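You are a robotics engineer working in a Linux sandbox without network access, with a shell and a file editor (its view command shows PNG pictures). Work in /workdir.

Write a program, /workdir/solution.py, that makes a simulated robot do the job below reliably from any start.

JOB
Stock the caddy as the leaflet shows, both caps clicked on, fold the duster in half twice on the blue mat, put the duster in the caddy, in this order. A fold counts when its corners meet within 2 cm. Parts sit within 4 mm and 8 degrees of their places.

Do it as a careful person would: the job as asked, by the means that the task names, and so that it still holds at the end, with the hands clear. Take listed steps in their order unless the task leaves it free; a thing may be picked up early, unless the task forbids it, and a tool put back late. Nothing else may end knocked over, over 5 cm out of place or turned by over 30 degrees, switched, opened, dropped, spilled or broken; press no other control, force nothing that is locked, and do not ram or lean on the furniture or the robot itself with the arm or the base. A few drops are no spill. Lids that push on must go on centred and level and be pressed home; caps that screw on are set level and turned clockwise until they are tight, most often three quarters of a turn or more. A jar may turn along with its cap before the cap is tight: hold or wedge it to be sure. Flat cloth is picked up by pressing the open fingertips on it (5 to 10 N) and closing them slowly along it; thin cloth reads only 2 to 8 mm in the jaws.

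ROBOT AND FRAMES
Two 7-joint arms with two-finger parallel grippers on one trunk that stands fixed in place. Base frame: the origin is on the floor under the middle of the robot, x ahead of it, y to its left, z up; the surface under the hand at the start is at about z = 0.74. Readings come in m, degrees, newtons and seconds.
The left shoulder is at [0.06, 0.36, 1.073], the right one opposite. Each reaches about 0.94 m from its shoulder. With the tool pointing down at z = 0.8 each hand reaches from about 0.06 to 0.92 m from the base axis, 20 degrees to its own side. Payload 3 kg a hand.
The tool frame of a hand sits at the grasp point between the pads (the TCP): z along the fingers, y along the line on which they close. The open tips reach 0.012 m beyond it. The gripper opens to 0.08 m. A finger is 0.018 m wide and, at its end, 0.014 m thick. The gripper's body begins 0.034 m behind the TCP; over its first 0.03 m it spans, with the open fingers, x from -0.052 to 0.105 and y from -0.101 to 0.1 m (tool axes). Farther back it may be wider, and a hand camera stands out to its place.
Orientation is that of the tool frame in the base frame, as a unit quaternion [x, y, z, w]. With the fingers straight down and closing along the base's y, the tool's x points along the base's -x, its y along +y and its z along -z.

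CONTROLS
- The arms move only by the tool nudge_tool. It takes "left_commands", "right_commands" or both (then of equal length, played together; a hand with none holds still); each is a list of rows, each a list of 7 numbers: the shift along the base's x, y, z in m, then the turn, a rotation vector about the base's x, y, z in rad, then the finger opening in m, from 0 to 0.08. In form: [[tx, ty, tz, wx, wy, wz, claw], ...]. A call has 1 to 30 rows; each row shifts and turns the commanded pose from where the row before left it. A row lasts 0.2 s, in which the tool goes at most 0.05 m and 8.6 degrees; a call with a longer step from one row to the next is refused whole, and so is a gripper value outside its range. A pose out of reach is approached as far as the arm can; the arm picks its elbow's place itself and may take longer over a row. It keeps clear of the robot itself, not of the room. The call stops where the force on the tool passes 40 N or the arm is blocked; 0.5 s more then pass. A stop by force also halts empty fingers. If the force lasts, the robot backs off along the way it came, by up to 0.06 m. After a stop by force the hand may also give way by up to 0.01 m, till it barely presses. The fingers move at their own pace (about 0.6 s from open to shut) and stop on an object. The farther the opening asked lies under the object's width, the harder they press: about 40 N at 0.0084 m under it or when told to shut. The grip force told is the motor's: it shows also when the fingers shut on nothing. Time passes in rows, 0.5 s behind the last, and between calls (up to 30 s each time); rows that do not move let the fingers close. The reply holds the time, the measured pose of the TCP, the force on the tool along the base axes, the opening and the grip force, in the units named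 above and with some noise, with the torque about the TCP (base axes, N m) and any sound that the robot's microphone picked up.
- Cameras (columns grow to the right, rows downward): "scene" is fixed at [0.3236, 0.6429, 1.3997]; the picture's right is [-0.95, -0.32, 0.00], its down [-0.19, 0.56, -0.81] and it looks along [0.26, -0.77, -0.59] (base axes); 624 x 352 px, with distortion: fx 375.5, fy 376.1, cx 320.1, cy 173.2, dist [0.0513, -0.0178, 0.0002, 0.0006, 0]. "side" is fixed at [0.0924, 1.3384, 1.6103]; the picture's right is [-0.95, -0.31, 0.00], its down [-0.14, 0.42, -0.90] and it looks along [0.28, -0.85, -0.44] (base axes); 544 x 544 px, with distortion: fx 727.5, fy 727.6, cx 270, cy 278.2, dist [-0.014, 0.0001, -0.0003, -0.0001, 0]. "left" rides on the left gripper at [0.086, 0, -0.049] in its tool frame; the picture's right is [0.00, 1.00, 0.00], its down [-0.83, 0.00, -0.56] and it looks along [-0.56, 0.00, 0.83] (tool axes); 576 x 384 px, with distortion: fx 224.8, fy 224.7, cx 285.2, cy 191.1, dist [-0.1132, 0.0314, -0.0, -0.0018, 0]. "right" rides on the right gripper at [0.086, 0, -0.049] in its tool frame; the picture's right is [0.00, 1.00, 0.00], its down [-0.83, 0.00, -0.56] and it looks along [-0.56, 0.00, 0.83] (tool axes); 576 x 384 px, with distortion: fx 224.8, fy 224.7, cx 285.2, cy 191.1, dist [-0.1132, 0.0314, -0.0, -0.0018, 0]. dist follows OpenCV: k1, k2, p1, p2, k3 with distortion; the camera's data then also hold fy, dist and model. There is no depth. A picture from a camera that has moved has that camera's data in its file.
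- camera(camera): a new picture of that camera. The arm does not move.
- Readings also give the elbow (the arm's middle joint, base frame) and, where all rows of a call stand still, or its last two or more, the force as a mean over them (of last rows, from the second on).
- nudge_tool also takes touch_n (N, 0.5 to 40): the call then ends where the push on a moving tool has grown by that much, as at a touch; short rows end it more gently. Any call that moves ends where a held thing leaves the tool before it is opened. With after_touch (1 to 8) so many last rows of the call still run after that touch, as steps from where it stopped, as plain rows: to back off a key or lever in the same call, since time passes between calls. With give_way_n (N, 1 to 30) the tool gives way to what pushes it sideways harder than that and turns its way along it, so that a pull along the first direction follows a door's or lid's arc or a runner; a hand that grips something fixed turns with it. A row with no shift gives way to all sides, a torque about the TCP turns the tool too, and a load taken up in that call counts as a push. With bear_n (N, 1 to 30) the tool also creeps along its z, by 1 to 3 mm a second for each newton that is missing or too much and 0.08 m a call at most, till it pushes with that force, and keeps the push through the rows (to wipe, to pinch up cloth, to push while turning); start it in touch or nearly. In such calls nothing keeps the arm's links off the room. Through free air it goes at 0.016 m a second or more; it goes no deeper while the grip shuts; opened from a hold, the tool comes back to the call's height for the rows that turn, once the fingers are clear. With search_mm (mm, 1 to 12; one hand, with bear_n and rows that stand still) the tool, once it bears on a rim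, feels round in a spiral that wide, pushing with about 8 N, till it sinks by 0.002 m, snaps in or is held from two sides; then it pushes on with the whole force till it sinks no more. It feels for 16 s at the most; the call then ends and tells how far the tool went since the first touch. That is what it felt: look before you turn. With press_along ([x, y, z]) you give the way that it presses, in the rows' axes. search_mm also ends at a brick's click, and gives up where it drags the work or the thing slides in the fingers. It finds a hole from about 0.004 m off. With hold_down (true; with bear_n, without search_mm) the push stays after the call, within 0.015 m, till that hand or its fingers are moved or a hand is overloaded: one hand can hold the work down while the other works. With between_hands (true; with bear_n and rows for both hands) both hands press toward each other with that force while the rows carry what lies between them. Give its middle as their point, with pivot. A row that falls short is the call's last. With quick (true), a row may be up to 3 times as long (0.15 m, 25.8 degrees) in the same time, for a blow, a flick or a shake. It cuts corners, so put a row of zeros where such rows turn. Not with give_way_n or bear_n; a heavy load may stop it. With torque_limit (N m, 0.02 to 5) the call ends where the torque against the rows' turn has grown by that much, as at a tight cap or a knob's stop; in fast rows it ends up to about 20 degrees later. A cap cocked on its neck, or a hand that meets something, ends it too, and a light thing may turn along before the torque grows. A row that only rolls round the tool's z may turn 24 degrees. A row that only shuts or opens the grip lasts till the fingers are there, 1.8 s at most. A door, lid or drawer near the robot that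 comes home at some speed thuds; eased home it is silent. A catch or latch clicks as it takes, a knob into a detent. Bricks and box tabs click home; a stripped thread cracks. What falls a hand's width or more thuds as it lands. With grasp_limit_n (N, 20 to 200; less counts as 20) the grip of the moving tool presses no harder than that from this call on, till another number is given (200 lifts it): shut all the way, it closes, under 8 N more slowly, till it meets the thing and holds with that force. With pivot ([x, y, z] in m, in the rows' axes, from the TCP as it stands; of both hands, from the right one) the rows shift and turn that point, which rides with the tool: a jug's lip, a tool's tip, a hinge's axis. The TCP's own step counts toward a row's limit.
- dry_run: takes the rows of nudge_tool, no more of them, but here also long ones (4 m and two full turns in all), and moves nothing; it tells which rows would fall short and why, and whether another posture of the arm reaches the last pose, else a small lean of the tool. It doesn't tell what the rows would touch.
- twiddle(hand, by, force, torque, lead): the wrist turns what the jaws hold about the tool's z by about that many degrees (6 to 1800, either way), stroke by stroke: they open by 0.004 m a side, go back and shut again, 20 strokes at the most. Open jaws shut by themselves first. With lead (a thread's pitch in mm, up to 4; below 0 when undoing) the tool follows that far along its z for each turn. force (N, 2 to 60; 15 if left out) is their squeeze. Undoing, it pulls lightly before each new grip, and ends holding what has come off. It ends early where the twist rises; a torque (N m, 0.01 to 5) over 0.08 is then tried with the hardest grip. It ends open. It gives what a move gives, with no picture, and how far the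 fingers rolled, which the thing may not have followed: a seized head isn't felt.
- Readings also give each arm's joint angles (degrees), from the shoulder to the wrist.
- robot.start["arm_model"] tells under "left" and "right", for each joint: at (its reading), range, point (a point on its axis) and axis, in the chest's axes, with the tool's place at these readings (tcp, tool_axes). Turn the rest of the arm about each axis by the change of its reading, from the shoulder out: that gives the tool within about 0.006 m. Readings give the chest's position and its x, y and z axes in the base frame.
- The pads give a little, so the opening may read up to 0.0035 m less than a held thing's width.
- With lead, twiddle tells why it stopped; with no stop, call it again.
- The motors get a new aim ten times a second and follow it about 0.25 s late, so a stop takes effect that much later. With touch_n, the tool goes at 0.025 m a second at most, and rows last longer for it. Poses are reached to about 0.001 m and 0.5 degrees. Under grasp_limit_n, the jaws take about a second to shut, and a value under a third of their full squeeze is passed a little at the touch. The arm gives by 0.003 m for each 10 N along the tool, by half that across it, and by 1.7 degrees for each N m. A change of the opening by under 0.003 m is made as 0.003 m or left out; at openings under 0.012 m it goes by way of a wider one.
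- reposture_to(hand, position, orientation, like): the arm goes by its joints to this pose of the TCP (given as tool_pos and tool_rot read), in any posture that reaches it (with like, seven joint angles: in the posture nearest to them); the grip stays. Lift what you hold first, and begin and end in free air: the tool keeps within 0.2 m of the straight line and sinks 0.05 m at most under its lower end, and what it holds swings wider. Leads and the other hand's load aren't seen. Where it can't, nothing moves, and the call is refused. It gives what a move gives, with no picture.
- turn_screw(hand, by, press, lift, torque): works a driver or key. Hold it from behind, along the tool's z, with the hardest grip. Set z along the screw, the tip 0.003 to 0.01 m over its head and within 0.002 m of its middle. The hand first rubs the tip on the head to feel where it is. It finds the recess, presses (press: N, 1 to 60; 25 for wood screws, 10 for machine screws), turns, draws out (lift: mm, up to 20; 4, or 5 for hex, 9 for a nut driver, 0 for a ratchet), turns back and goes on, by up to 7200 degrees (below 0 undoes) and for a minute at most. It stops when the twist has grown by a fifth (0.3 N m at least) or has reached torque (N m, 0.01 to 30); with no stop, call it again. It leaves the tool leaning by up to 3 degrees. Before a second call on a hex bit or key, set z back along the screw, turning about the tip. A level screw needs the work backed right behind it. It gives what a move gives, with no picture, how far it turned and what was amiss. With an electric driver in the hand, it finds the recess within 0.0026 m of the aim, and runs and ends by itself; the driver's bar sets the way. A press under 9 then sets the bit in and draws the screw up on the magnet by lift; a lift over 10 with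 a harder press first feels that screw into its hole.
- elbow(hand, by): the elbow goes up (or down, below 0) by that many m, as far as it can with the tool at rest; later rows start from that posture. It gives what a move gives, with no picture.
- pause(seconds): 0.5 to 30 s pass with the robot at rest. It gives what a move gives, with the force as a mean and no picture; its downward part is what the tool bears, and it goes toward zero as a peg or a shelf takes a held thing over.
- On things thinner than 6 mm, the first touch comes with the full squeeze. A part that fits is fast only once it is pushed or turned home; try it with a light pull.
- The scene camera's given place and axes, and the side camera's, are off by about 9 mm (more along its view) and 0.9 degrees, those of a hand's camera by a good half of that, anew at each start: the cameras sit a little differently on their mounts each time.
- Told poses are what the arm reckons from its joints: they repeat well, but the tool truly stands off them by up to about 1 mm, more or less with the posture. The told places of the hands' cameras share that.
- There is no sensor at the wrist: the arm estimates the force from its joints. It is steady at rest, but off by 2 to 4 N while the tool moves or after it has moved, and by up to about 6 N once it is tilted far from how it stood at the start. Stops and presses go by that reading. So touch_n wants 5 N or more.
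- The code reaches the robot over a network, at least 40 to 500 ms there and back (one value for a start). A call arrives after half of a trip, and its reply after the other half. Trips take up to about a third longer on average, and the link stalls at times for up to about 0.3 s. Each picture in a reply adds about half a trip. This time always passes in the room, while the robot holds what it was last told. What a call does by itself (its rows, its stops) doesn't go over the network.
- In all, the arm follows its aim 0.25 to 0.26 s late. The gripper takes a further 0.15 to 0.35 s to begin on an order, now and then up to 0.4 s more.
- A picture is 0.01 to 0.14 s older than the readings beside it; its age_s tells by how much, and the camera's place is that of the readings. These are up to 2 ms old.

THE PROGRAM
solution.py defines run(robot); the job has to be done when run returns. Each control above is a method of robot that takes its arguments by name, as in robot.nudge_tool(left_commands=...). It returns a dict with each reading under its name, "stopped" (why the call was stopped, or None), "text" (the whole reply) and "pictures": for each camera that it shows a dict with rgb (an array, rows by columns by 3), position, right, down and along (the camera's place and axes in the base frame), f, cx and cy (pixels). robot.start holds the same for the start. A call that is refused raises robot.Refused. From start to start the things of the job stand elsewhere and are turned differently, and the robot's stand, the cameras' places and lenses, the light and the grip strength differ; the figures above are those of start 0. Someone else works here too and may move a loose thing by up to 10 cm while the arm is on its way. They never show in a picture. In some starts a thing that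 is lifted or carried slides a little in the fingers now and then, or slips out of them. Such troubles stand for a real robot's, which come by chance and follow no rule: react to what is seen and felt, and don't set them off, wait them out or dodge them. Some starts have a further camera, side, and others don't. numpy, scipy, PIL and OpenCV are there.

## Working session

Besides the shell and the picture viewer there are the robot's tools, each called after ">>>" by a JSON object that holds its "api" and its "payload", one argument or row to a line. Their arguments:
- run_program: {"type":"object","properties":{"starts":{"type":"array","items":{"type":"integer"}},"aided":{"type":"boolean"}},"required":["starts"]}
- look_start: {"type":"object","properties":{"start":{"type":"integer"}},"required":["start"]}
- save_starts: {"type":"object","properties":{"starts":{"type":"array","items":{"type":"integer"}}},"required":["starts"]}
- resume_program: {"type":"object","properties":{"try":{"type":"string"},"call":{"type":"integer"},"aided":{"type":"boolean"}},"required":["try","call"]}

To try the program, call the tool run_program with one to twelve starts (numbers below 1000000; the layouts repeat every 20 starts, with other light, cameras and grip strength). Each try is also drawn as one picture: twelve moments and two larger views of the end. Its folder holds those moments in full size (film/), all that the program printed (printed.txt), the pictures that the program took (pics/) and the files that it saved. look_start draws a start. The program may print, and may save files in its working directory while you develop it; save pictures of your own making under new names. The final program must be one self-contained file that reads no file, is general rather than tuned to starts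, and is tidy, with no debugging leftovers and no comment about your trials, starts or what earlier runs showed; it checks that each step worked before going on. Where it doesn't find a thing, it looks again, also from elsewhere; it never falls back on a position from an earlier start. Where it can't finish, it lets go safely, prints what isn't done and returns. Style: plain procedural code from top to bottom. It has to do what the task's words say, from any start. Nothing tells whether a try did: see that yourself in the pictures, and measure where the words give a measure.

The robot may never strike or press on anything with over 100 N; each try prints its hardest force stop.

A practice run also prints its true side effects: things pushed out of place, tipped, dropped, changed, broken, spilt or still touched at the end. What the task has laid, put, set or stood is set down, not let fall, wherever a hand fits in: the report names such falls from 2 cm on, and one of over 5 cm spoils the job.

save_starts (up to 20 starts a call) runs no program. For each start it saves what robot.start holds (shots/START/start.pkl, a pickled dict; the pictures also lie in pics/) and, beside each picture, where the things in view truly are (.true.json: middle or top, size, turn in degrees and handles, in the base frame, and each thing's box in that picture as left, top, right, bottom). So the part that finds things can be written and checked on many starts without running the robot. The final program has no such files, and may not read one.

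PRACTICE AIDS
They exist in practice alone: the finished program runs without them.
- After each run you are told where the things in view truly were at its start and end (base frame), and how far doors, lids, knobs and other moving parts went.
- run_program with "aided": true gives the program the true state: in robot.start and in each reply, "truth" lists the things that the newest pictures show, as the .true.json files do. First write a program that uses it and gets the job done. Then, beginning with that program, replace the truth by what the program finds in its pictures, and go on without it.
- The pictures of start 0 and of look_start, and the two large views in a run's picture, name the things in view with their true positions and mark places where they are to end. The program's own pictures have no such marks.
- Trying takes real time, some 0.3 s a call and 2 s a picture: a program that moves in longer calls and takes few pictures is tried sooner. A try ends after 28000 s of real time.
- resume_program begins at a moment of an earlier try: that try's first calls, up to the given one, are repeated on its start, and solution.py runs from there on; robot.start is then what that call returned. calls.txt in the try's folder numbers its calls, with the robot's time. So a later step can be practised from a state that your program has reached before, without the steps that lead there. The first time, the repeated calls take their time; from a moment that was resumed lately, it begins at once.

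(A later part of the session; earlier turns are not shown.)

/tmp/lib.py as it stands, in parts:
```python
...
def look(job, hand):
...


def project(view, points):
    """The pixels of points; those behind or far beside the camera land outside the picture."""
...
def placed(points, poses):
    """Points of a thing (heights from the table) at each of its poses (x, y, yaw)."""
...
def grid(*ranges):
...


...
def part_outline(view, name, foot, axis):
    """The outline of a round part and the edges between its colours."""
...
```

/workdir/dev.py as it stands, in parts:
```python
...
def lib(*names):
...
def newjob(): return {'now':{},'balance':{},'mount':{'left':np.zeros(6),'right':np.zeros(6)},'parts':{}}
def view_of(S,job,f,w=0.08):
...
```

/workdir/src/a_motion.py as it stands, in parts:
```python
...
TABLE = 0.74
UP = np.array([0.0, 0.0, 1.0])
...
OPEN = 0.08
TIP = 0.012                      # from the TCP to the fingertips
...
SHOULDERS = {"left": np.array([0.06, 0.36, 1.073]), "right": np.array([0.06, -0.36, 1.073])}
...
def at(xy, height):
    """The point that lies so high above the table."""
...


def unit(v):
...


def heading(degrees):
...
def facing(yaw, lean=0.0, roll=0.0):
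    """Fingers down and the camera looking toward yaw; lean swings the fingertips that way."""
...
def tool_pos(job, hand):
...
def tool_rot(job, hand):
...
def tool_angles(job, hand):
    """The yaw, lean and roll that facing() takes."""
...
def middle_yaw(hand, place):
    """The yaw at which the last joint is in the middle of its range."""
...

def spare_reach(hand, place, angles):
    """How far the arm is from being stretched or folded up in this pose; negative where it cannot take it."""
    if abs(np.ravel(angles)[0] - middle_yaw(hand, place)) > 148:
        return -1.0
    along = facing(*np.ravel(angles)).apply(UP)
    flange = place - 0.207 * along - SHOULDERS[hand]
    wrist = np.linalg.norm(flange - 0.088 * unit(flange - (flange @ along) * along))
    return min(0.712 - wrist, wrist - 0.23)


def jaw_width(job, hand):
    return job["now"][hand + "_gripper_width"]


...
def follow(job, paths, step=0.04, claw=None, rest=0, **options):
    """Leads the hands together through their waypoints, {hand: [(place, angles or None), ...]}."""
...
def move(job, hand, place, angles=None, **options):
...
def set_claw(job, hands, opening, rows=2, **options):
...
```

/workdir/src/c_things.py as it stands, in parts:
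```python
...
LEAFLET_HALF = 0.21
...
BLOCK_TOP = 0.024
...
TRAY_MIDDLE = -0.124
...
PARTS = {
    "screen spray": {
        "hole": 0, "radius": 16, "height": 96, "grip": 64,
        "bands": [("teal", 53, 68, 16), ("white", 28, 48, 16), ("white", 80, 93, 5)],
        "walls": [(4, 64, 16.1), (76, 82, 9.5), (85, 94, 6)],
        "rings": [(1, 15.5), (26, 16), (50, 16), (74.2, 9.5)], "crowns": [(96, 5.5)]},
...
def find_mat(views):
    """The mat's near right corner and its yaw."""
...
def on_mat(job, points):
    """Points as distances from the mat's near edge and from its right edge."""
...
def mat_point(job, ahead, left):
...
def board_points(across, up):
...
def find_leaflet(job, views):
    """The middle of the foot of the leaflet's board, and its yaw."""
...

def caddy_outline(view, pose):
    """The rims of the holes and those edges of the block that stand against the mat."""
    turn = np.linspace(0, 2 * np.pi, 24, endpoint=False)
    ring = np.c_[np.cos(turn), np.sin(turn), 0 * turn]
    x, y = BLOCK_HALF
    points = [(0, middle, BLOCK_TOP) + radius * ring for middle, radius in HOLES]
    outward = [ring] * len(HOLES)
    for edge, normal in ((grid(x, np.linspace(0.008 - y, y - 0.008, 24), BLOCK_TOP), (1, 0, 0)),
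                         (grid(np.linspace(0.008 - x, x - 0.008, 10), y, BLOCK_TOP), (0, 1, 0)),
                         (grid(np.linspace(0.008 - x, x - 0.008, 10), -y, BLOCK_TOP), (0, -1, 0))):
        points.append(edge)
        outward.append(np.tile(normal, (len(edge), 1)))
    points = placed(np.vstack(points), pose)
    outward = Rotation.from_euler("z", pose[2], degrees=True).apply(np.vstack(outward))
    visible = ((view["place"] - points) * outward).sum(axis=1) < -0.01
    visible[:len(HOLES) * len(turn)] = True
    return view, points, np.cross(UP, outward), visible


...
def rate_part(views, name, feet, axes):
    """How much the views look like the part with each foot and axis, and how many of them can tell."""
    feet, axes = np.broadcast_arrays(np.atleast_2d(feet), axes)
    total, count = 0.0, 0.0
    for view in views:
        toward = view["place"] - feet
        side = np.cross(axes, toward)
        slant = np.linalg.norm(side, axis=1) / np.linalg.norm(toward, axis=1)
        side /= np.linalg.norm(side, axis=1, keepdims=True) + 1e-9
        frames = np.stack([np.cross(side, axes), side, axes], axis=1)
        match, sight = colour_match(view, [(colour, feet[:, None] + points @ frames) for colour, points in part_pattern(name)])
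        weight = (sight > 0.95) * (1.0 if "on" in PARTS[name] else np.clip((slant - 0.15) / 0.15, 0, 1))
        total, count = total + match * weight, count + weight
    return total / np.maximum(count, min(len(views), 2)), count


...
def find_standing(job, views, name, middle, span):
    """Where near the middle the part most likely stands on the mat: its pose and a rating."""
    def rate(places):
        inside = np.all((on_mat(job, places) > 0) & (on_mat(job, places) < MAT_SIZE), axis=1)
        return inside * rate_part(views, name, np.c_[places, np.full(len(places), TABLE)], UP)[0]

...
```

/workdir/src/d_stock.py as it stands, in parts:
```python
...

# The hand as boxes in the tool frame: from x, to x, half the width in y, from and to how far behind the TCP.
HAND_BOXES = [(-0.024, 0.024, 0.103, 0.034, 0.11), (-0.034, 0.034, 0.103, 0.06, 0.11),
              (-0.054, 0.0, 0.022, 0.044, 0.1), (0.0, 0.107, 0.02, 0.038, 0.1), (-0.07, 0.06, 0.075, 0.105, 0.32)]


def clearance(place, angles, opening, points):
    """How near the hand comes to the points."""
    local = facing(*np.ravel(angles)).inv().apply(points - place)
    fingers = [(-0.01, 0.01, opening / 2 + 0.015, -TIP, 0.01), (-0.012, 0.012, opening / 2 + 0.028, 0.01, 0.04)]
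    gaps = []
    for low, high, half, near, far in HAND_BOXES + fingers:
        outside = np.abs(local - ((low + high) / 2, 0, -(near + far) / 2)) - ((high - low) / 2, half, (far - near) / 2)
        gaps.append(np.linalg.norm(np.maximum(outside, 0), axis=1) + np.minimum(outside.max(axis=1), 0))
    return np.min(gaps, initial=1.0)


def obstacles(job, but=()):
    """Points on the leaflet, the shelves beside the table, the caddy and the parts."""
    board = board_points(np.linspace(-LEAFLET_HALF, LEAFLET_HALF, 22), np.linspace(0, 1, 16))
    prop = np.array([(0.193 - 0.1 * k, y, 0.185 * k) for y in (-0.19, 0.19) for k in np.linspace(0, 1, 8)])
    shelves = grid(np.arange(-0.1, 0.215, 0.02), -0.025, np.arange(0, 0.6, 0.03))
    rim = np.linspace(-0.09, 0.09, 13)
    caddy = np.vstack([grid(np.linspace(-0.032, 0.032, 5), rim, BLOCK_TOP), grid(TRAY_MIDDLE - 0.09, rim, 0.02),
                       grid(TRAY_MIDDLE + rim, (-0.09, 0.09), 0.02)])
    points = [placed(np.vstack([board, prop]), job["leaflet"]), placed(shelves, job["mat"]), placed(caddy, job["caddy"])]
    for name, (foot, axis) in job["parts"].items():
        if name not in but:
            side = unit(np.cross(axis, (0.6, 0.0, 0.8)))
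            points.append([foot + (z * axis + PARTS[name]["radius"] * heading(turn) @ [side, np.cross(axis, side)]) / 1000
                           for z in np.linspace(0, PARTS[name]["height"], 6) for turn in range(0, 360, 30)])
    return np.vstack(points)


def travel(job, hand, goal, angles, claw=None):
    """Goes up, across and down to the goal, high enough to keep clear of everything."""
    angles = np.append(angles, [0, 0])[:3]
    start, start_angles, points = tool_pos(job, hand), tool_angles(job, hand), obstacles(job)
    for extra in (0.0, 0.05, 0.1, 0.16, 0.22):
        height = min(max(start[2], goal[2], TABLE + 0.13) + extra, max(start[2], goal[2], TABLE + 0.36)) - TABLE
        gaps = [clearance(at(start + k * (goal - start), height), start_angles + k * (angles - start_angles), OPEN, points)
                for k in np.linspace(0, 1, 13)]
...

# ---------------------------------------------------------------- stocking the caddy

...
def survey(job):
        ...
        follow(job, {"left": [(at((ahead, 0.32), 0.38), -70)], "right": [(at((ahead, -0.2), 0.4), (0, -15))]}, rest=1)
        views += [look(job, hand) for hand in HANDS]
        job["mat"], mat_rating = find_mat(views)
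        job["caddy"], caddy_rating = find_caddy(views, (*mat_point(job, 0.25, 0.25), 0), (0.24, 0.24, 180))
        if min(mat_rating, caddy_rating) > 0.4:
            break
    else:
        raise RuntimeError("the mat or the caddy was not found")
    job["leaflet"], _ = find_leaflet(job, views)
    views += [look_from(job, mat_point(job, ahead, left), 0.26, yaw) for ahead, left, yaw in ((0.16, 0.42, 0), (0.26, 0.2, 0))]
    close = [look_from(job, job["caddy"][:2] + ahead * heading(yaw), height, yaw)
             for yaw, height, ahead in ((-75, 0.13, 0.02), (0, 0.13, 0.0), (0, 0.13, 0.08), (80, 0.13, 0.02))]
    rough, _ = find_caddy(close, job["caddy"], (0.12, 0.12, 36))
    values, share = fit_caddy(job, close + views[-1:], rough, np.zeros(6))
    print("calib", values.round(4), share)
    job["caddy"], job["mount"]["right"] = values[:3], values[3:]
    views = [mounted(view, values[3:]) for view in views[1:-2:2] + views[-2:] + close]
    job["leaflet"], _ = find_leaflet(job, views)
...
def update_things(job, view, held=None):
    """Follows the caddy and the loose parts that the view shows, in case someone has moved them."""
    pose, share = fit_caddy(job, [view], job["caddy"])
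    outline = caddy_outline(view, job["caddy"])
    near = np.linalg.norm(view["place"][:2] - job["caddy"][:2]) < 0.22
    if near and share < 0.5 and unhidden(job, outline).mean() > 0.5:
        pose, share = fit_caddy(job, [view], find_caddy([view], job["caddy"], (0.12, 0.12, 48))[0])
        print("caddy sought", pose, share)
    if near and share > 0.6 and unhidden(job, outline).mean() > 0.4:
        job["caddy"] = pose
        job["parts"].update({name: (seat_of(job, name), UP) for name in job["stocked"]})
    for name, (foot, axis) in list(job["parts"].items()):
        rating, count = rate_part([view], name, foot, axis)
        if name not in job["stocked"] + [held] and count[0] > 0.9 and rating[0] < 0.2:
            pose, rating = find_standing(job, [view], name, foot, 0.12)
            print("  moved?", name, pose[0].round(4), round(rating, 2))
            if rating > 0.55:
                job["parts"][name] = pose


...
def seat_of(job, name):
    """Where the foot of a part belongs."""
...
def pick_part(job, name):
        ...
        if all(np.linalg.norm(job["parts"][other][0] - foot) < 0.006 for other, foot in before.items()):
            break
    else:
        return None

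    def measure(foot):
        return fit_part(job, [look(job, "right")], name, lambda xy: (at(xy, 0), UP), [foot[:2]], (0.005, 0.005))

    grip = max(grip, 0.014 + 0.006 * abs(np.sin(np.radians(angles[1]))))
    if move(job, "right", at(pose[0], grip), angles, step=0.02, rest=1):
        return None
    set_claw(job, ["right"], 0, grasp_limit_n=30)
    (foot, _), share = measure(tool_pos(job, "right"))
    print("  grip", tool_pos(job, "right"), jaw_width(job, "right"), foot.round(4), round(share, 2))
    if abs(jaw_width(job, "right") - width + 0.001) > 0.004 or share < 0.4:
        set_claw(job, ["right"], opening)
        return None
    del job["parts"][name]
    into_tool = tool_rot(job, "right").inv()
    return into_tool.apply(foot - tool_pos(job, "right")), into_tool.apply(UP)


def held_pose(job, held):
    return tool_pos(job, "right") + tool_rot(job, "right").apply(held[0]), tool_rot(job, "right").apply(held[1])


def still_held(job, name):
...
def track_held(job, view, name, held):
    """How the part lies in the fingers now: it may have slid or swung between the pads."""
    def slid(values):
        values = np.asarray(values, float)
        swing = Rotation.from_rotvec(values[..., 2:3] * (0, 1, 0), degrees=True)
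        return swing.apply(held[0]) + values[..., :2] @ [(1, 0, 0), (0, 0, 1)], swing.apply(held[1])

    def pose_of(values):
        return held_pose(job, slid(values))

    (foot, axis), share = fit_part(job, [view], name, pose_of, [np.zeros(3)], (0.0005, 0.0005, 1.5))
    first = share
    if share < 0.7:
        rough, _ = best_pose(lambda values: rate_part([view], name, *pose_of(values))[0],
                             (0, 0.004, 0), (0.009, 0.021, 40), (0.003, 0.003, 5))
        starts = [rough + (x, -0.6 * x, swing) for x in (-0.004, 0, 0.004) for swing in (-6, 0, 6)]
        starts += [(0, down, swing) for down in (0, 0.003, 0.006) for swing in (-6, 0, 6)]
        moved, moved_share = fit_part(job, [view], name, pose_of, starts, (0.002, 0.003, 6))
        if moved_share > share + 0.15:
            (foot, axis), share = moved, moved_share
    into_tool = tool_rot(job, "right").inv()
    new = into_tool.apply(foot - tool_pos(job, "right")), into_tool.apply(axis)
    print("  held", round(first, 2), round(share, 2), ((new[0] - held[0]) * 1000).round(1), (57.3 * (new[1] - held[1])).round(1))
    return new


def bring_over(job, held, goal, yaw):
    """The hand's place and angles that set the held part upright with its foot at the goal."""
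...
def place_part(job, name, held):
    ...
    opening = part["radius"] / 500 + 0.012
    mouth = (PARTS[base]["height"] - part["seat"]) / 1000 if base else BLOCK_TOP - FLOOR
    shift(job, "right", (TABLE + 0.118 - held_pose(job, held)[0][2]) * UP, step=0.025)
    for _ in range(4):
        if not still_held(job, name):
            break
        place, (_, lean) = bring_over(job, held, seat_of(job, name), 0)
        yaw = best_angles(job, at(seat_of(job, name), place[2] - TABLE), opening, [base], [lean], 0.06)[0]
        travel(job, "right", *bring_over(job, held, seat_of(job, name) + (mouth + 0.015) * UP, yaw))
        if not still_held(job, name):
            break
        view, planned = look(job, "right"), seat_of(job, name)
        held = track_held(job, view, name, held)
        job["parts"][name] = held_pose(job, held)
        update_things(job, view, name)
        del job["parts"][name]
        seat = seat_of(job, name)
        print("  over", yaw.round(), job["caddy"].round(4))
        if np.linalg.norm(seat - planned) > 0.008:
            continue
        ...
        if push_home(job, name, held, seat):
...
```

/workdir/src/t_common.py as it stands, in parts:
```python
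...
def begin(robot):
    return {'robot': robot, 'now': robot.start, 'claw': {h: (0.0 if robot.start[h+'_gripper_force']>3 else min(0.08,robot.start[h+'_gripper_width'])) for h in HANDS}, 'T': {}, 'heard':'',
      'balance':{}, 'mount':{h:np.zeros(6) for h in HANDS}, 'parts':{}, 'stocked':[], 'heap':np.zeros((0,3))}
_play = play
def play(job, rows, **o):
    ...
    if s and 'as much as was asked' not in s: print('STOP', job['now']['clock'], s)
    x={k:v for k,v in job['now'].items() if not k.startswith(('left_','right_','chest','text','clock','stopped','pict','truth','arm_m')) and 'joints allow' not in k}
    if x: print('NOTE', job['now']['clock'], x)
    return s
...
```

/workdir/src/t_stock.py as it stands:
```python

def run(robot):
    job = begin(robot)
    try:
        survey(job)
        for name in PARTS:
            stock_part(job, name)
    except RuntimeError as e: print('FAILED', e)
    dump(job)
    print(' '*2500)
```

>>> {"api": "resume_program", "payload": {
  "try": "009_start11",
  "call": 21,
  "aided": true
}}

```text
start 11: the program ran to its end; ended at 38 s after 0 calls; force stops 0; side effects: none; picture: runs/011_start11/film.png
truly, at the start (base frame, m): screen spray middle [0.737, -0.382, 0.788], turned 149.0 degrees; swab tube middle [0.5, -0.222, 0.775], turned 146.0 degrees; dusting brush middle [0.561, -0.242, 0.777], turned -60.0 degrees; key cleaner middle [0.438, -0.23, 0.78], turned -52.0 degrees; spray cap middle [0.357, -0.205, 0.753], turned 171.0 degrees; tube cap middle [0.45, -0.145, 0.748], turned 136.0 degrees; duster middle [0.385, -0.012, 0.762], its own corners [[0.339, -0.019, 0.741], [0.392, -0.098, 0.741], [0.33, -0.057, 0.783], [0.477, 0.069, 0.743]], 19% lying open; blue mat top [0.547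, -0.157, 0.74], turned -90.0 degrees; caddy top [0.342, -0.386, 0.744], turned -90.0 degrees; caddy middle [0.374, -0.386, 0.752], turned -90.0 degrees; keyboard middle [0.09, -0.708, 1.044], turned -180.0 degrees; postal box lid flap middle [0.402, 0.3, 0.741], turned to 0.0 degrees (shut 90.0, open 0.0); caddy leaflet middle [0.746, -0.123, 0.873], turned -90.0 degrees
truly, at the end (base frame, m): screen spray middle [0.737, -0.382, 0.788], turned 149.0 degrees; swab tube middle [0.5, -0.222, 0.775], turned 146.0 degrees; dusting brush middle [0.561, -0.242, 0.777], turned -60.0 degrees; key cleaner middle [0.438, -0.23, 0.78], turned -52.0 degrees; spray cap middle [0.357, -0.205, 0.753], turned 171.0 degrees; tube cap middle [0.45, -0.145, 0.748], turned 136.0 degrees; duster middle [0.385, -0.012, 0.762], its own corners [[0.339, -0.019, 0.741], [0.392, -0.098, 0.741], [0.33, -0.057, 0.783], [0.477, 0.069, 0.743]], 19% lying open; blue mat top [0.547, -0.157, 0.74], turned -90.0 degrees; caddy top [0.342, -0.386, 0.744], turned -90.0 degrees; caddy leaflet middle [0.746, -0.123, 0.873], turned -90.0 degrees; caddy middle [0.374, -0.386, 0.752], turned -90.0 degrees; postal box lid flap middle [0.402, 0.3, 0.741], turned to 0.0 degrees (shut 90.0, open 0.0); postal box lid middle [0.402, 0.397, 0.741], turned to 0.0 degrees (shut 90.0, open 0.0); postal box left lid wing middle [0.514, 0.394, 0.741], turned to 0.0 degrees (shut 90.0, open 0.0); postal box right lid wing middle [0.29, 0.394, 0.741], turned to 0.0 degrees (shut 90.0, open 0.0); postal box back wall middle [0.402, 0.499, 0.741], turned to -0.0 degrees (shut 90.0, open 0.0)
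truly, parts that move: postal box lid flap turns from 90 (shut) to 0 (open) degrees: 0 at the start, 0 to 0 on the way, 0 at the end; postal box lid turns from 90 (shut) to 0 (open) degrees: 0 at the start, 0 to 0 on the way, 0 at the end; postal box left lid wing turns from 90 (shut) to 0 (open) degrees: 0 at the start, 0 to 0 on the way, 0 at the end; postal box right lid wing turns from 90 (shut) to 0 (open) degrees: 0 at the start, 0 to 0 on the way, 0 at the end; postal box back wall turns from 90 (shut) to 0 (open) degrees: -0 at the start, -0 to -0 on the way, -0 at the end; postal box left back ear turns from 90 (shut) to 0 (open) degrees: 0 at the start, 0 to 0 on the way, 0 at the end
[0.7369, -0.3818, 0.8224] [-19.8, 42.9, 14.7, 97.4, 30.0, 43.1, -109.5] [0.324, -0.4331, 1.2501]
```

```bash
cd /workdir && cat >> dev.py <<'E'
def overlay(S,v,name,foot,axis=np.array([0,0,1.]),half=60,k=3):
    _,P,_=S.part_outline(v,name,np.array(foot,float),axis); uv=S.project(v,P); c=uv.mean(0).round()
    M=np.array([[k,0,-k*(c[0]-half)],[0,k,-k*(c[1]-half)]],float)
    im=cv2.warpAffine(np.clip(v['rgb'][:,:,::-1]*1.6,0,255).astype(np.uint8),M,(2*half*k,2*half*k),flags=cv2.INTER_CUBIC)
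    for p in uv: cv2.circle(im,tuple(((p-c+half)*k).round().astype(int)),1,(0,255,255),-1)
    return cv2.rotate(im,cv2.ROTATE_180)
def sheet(ims,cols,f='v/a.png'):
    ims=list(ims)
    while len(ims)%cols: ims.append(ims[0]*0)
    cv2.imwrite(f,np.vstack([np.hstack(ims[i:i+cols]) for i in range(0,len(ims),cols)]))
E
python - <<'E'
from dev import *
S=lib()
job=newjob(); job['mount']['right']=np.array([-0.4308, -1.3724, 4.7242, -0.1289, -0.2762, -0.2493])
R='runs/009_start2/pics/%s_right.png'
ims=[]
for n,name,f,w in (('038','spray cap',(0.5639,-0.125,.74),.043),('042','spray cap',(0.5639,-0.125,.74),.024),('042','spray cap',(0.5642,-0.1239,.74),.024),('073','tube cap',(0.6818,-0.1656,.74),.045),('076','tube cap',(0.6818,-0.1656,.74),.026),('076','tube cap',(0.6829,-0.1639,.74),.026)):
    ims.append(overlay(S,view_of(S,job,R%n,w),name,f))
sheet(ims,3)
E
```

```text
(no output)
```

View /workdir/v/a.png

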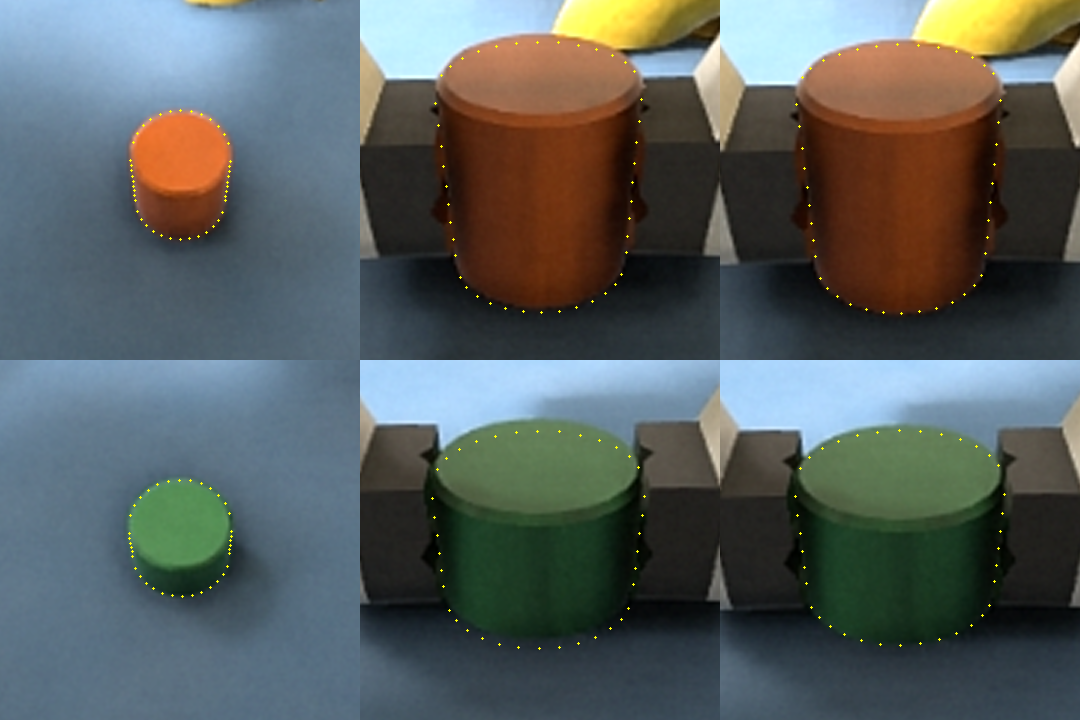

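```bash
cd /workdir && python - <<'E'
s=open('src/d_stock.py').read()
old=s[s.index("# The hand as boxes"):s.index("# ---------------------------------------------------------------- stocking the caddy")]
new='''# The hand as boxes in the tool frame: from x, to x, half the width in y, from and to how far behind the TCP.
HAND_BOXES = [(-0.024, 0.024, 0.103, 0.034, 0.11), (-0.033, 0.033, 0.103, 0.06, 0.15),
              (-0.053, 0.0, 0.022, 0.044, 0.1), (0.0, 0.107, 0.02, 0.038, 0.1)]
HAND_CORNERS = np.vstack([grid(box[:2], (-box[2], box[2]), (-box[3], -box[4])) for box in HAND_BOXES])
SHELF_CORNER = np.array([0.2, -0.03])            # of the shelves beside the table, from the mat's near right corner


def arm_points(hand, place, along):
    """Where the wrist and the elbow come to be, and the axis on which the wrist bends."""
    knuckle = place - 0.207 * along - SHOULDERS[hand]
    outward = unit(knuckle - (knuckle @ along) * along)
    wrist = knuckle - 0.088 * outward
    span, way = np.linalg.norm(wrist), unit(wrist)
    ahead = (span ** 2 + 0.327 ** 2 - 0.393 ** 2) / (2 * span)
    elbow = ahead * way + np.sqrt(max(0.327 ** 2 - ahead ** 2, 0)) * unit(UP - way[2] * way)
    return wrist + SHOULDERS[hand], elbow + SHOULDERS[hand], np.cross(outward, along)


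def spare_reach(hand, place, angles):
    """How far the arm is from being stretched or folded up in this pose; negative where it cannot take it."""
    yaw, lean = np.append(angles, 0)[:2]
    if abs(yaw - middle_yaw(hand, place)) > 150 - abs(lean):
        return -1.0
    wrist = arm_points(hand, place, facing(*np.ravel(angles)).apply(UP))[0]
    span = np.linalg.norm(wrist - SHOULDERS[hand])
    return min(0.705 - span, span - 0.23)


def clearance(hand, place, angles, opening, points):
    """How near the hand and the wrist come to the points."""
    turn = facing(*np.ravel(angles))
    local = turn.inv().apply(points - place)
    fingers = [(-0.01, 0.01, opening / 2 + 0.015, -TIP, 0.01), (-0.012, 0.012, opening / 2 + 0.028, 0.01, 0.04)]
    gaps = []
    for low, high, half, near, far in HAND_BOXES + fingers:
        outside = np.abs(local - ((low + high) / 2, 0, -(near + far) / 2)) - ((high - low) / 2, half, (far - near) / 2)
        gaps.append(np.linalg.norm(np.maximum(outside, 0), axis=1) + np.minimum(outside.max(axis=1), 0))
    wrist, _, bend = arm_points(hand, place, turn.apply(UP))
    balls = [(place - behind * turn.apply(UP), 0.048) for behind in (0.13, 0.16, 0.19, 0.22, 0.25)]
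    gaps += [np.linalg.norm(points - middle, axis=1) - radius
             for middle, radius in balls + [(wrist, 0.06), (wrist + 0.08 * bend, 0.055)]]
    return np.min(gaps, initial=1.0)


def room_around(job, hand, place, angles, opening, points):
    """How near the arm comes to the points, the table and the shelves."""
    turn = facing(*np.ravel(angles))
    wrist, elbow, _ = arm_points(hand, place, turn.apply(UP))
    corners = place + turn.apply(HAND_CORNERS)
    beyond = on_mat(job, np.vstack([corners, place - 0.26 * turn.apply(UP), wrist])) - SHELF_CORNER
    shelves = np.linalg.norm(np.maximum(beyond, 0), axis=1) + np.minimum(beyond.max(axis=1), 0)
    shelves[-2:] -= 0.052
    post = np.linalg.norm(on_mat(job, elbow) - SHELF_CORNER + 0.02) - 0.17
    return min(clearance(hand, place, angles, opening, points), shelves.min(), post, corners[:, 2].min() - TABLE)


def obstacles(job, but=()):
    """Points on the leaflet, the post of the shelves, the caddy and the parts."""
    board = board_points(np.linspace(-LEAFLET_HALF, LEAFLET_HALF, 22), np.linspace(0, 1, 16))
    prop = np.array([(0.193 - 0.1 * k, y, 0.185 * k) for y in (-0.19, 0.19) for k in np.linspace(0, 1, 8)])
    post = grid(*SHELF_CORNER, np.arange(0, 0.7, 0.015))
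    rim = np.linspace(-0.09, 0.09, 13)
    caddy = np.vstack([grid(np.linspace(-0.032, 0.032, 5), rim, BLOCK_TOP), grid(TRAY_MIDDLE - 0.09, rim, 0.02),
                       grid(TRAY_MIDDLE + rim, (-0.09, 0.09), 0.02)])
    points = [placed(np.vstack([board, prop]), job["leaflet"]), placed(post, job["mat"]), placed(caddy, job["caddy"])]
    return np.vstack(points + [hull_of(name, *pose) for name, pose in job["parts"].items() if name not in but])


def travel(job, hand, goal, angles, claw=None):
    """Goes up, across and down to the goal, on a way that keeps clear of everything; returns why it stopped."""
    angles = np.append(angles, [0, 0])[:3]
    start, start_angles, points = tool_pos(job, hand), tool_angles(job, hand), obstacles(job)
    inward = unit(mat_point(job, 0.1, 0.35) - (start + goal)[:2] / 2)
    ways = []
    for extra, aside in ((0, 0), (0.05, 0), (0, 0.07), (0.1, 0), (0.05, 0.07), (0.05, 0.14), (0.16, 0), (0.22, 0.07)):
        height = min(max(start[2], goal[2], TABLE + 0.13) + extra, max(start[2], goal[2], TABLE + 0.36)) - TABLE
        way = [(at(start, height), start_angles), (at(goal, height), angles), (goal, angles)]
        if aside:
            way[1:1] = [(at(start[:2] + aside * inward, height), start_angles), (at(goal[:2] + aside * inward, height), angles)]
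        gaps = [room_around(job, hand, first + k * (last - first), first_angles + k * (last_angles - first_angles), OPEN, points)
                for (first, first_angles), (last, last_angles) in zip(way, way[1:-1]) for k in np.linspace(0, 1, 13)]
        ways.append((min(gaps), way))
        if min(gaps) >= min(0.012, gaps[0] - 0.002, gaps[-1] - 0.002):
            break
    return follow(job, {hand: max(ways, key=lambda way: way[0])[1]}, claw=claw, rest=1)


def look_from(job, xy, height, yaw, lean=0.0):
    """A picture of the right hand's camera from about this pose, drawn toward the open mat where need be."""
    points, inward = obstacles(job), unit(mat_point(job, 0.15, 0.35) - xy[:2])
    for k in range(16):
        place = at(xy[:2] + 0.015 * k * inward, height)
        if room_around(job, "right", place, (yaw, lean), OPEN, points) > 0.015 and spare_reach("right", place, (yaw, lean)) > 0:
            break
    travel(job, "right", place, (yaw, lean))
    return look(job, "right")


def best_angles(job, place, opening, but, leans, lift):
    """The yaw and lean with which the right hand has most room at a place and above it."""
    points = obstacles(job, but)
    points = points[np.linalg.norm(points[:, :2] - place[:2], axis=1) < 0.35]
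    yaw_now, outward = tool_angles(job, "right")[0], middle_yaw("right", place) - 45

    def merit(angles):
        reach = min(spare_reach("right", place + rise * UP, angles) for rise in (0, lift))
        if reach < 0:
            return reach - 1
        room = min(room_around(job, "right", place + rise * UP, angles, opening, points) for rise in (0, lift / 2, lift))
        from_duster = clearance("right", place, angles, opening, job["heap"])
        bumps = sum(np.linalg.norm(place[:2] - spot[:2]) < 0.03 and np.abs(angles - tried).max() < 25 for spot, tried in job["bumps"])
        return (min(room, 0.016) + 0.3 * min(from_duster, 0.012) + 0.2 * min(reach, 0.015) - 1e-4 * abs(angles[1])
                - 1e-5 * abs(angles[0] - yaw_now) - 4e-5 * max(abs(angles[0] - outward) - 80, 0) - 0.02 * bumps)

    return max(grid(outward + np.arange(-105, 186, 7.5), leans), key=merit)


'''
s=s.replace(old,new)

# refit the mat with the calibrated camera
s=s.replace('''    job["leaflet"], _ = find_leaflet(job, views)
    job["heap"]''','''    job["mat"], _ = find_mat(views)
    job["leaflet"], _ = find_leaflet(job, views)
    job["heap"]''')
old=s[s.index("    def measure(foot):"):s.index("def held_pose")]
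new='''    grip = max(grip, 0.014 + 0.006 * abs(np.sin(np.radians(angles[1]))))
    if move(job, "right", at(pose[0], grip), angles, step=0.02, rest=1):
        job["bumps"].append((pose[0], angles))
        return None
    set_claw(job, ["right"], 0, grasp_limit_n=30)
    into_tool = tool_rot(job, "right").inv()
    held = into_tool.apply(pose[0] - tool_pos(job, "right")) * (1, 0, 1), unit(into_tool.apply(UP) * (1, 0, 1))
    held, share = track_held(job, look(job, "right"), name, held)
    print("  grip", tool_pos(job, "right"), jaw_width(job, "right"), round(share, 2))
    if abs(jaw_width(job, "right") - width + 0.001) > 0.004 or share < 0.4:
        set_claw(job, ["right"], opening)
        return None
    del job["parts"][name]
    return held


'''
s=s.replace(old,new)
s=s.replace("(0.0005, 0.0005, 1.5))","(0.0002, 0.0015, 1.5))")
s=s.replace("    if share < 0.7:\n        rough","    if share < 0.6:\n        rough")
s=s.replace("    return new\n","    return new, share\n")
s=s.replace("held = track_held(job, view, name, held)\n","held, _ = track_held(job, view, name, held)\n")
s=s.replace('''        travel(job, "right", *bring_over(job, held, seat_of(job, name) + (mouth + 0.015) * UP, yaw))
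''','''        if travel(job, "right", *bring_over(job, held, seat_of(job, name) + (mouth + 0.015) * UP, yaw)) and still_held(job, name):
            job["bumps"].append((seat_of(job, name), (yaw, lean)))
            continue
''')
s=s.replace("rate_part([view], name, foot, axis)","rate_part([past_others(job, view, name)], name, foot, axis)")
open('src/d_stock.py','w').write(s)

s=open('src/a_motion.py').read()
s=s.replace(s[s.index("def spare_reach"):s.index("def jaw_width")],"")
open('src/a_motion.py','w').write(s)

s=open('src/c_things.py').read()
s=s.replace('''def caddy_outline(view, pose):''','''def hull_of(name, foot, axis):
    """Points all round a part."""
    side = unit(np.cross(axis, (0.6, 0.0, 0.8)))
    return np.array([foot + (z * axis + PARTS[name]["radius"] * heading(turn) @ [side, np.cross(axis, side)]) / 1000
                     for z in np.linspace(0, PARTS[name]["height"], 6) for turn in range(0, 360, 30)])


def past_others(job, view, name):
    """The view without what the other known parts cover."""
    seen = view["masks"]["seen"].copy()
    for other, pose in job["parts"].items():
        hull = hull_of(other, *pose)
        if other != name and np.all((hull - view["place"]) @ view["axes"][2] > 0.01):
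            cv2.fillConvexPoly(seen, cv2.convexHull(project(view, hull).astype(np.int32)), 0)
    return {**view, "masks": {**view["masks"], "seen": seen}}


def caddy_outline(view, pose):''')
s=s.replace('''    def rate(places):
        inside =''','''    views = [past_others(job, view, name) for view in views]

    def rate(places):
        inside =''')
s=s.replace("weight = (sight > 0.95)","weight = (sight > 0.7)")
open('src/c_things.py','w').write(s)
s=open('src/t_common.py').read()
s=s.replace("'stocked':[],","'stocked':[], 'bumps':[],").replace("'arm_m'))","'arm_m','head','stops so'))")
open('src/t_common.py','w').write(s)
E
cat > t4.py <<'E'
from dev import *
import time
S=lib()
def mk(mat,leaf,caddy,parts):
    job=newjob(); job.update(mat=np.array(mat),leaflet=np.array(leaf),caddy=np.array(caddy),heap=np.zeros((0,3)),bumps=[],stocked=[])
    job['now']={'right_tool_pos':[.5,-.3,1.],'right_tool_rot':[0,1,0,0]}
    for n,p in parts.items(): job['parts'][n]=(S.at(p,0),S.UP) if p else (S.seat_of(job,n),S.UP)
    return job
job=mk([.201,-.5155,0],[.65,-.123,0],[.466,-.386,0],{'screen spray':(.737,-.382)})
t=time.time();p=S.at((.737,-.382),.064);a=S.best_angles(job,p,.05,['screen spray'],(0,10,20,30,-15,-30),.12);print(a,[S.room_around(job,'right',p+r*S.UP,a,.05,S.obstacles(job,['screen spray'])) for r in (0,.06,.12)],time.time()-t)
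job=mk([.501,-.5165,0],[.909,-.054,-9],[.725,-.428,-40.3],{n:None for n in list(S.PARTS)[:5]})
p=S.seat_of(job,'key cleaner')+.058*S.UP;a=S.best_angles(job,p,.03,[],(0,),.06);print(p,a,[S.room_around(job,'right',p+r*S.UP,a,.03,S.obstacles(job)) for r in (0,.06,.12)])
E
python t4.py; cat src/[a-s]_*.py src/t_common.py src/t_stock.py > solution.py
```

```text
[58.1388 20.    ] [np.float64(0.011954142314230365), np.float64(0.010742153254744658), np.float64(0.02617785297414816)] 0.43498802185058594
[ 0.6784 -0.4829  0.802 ] [-93.741   0.   ] [np.float64(0.009265407348292159), np.float64(0.009265407348292159), np.float64(0.009265407348292159)]
```

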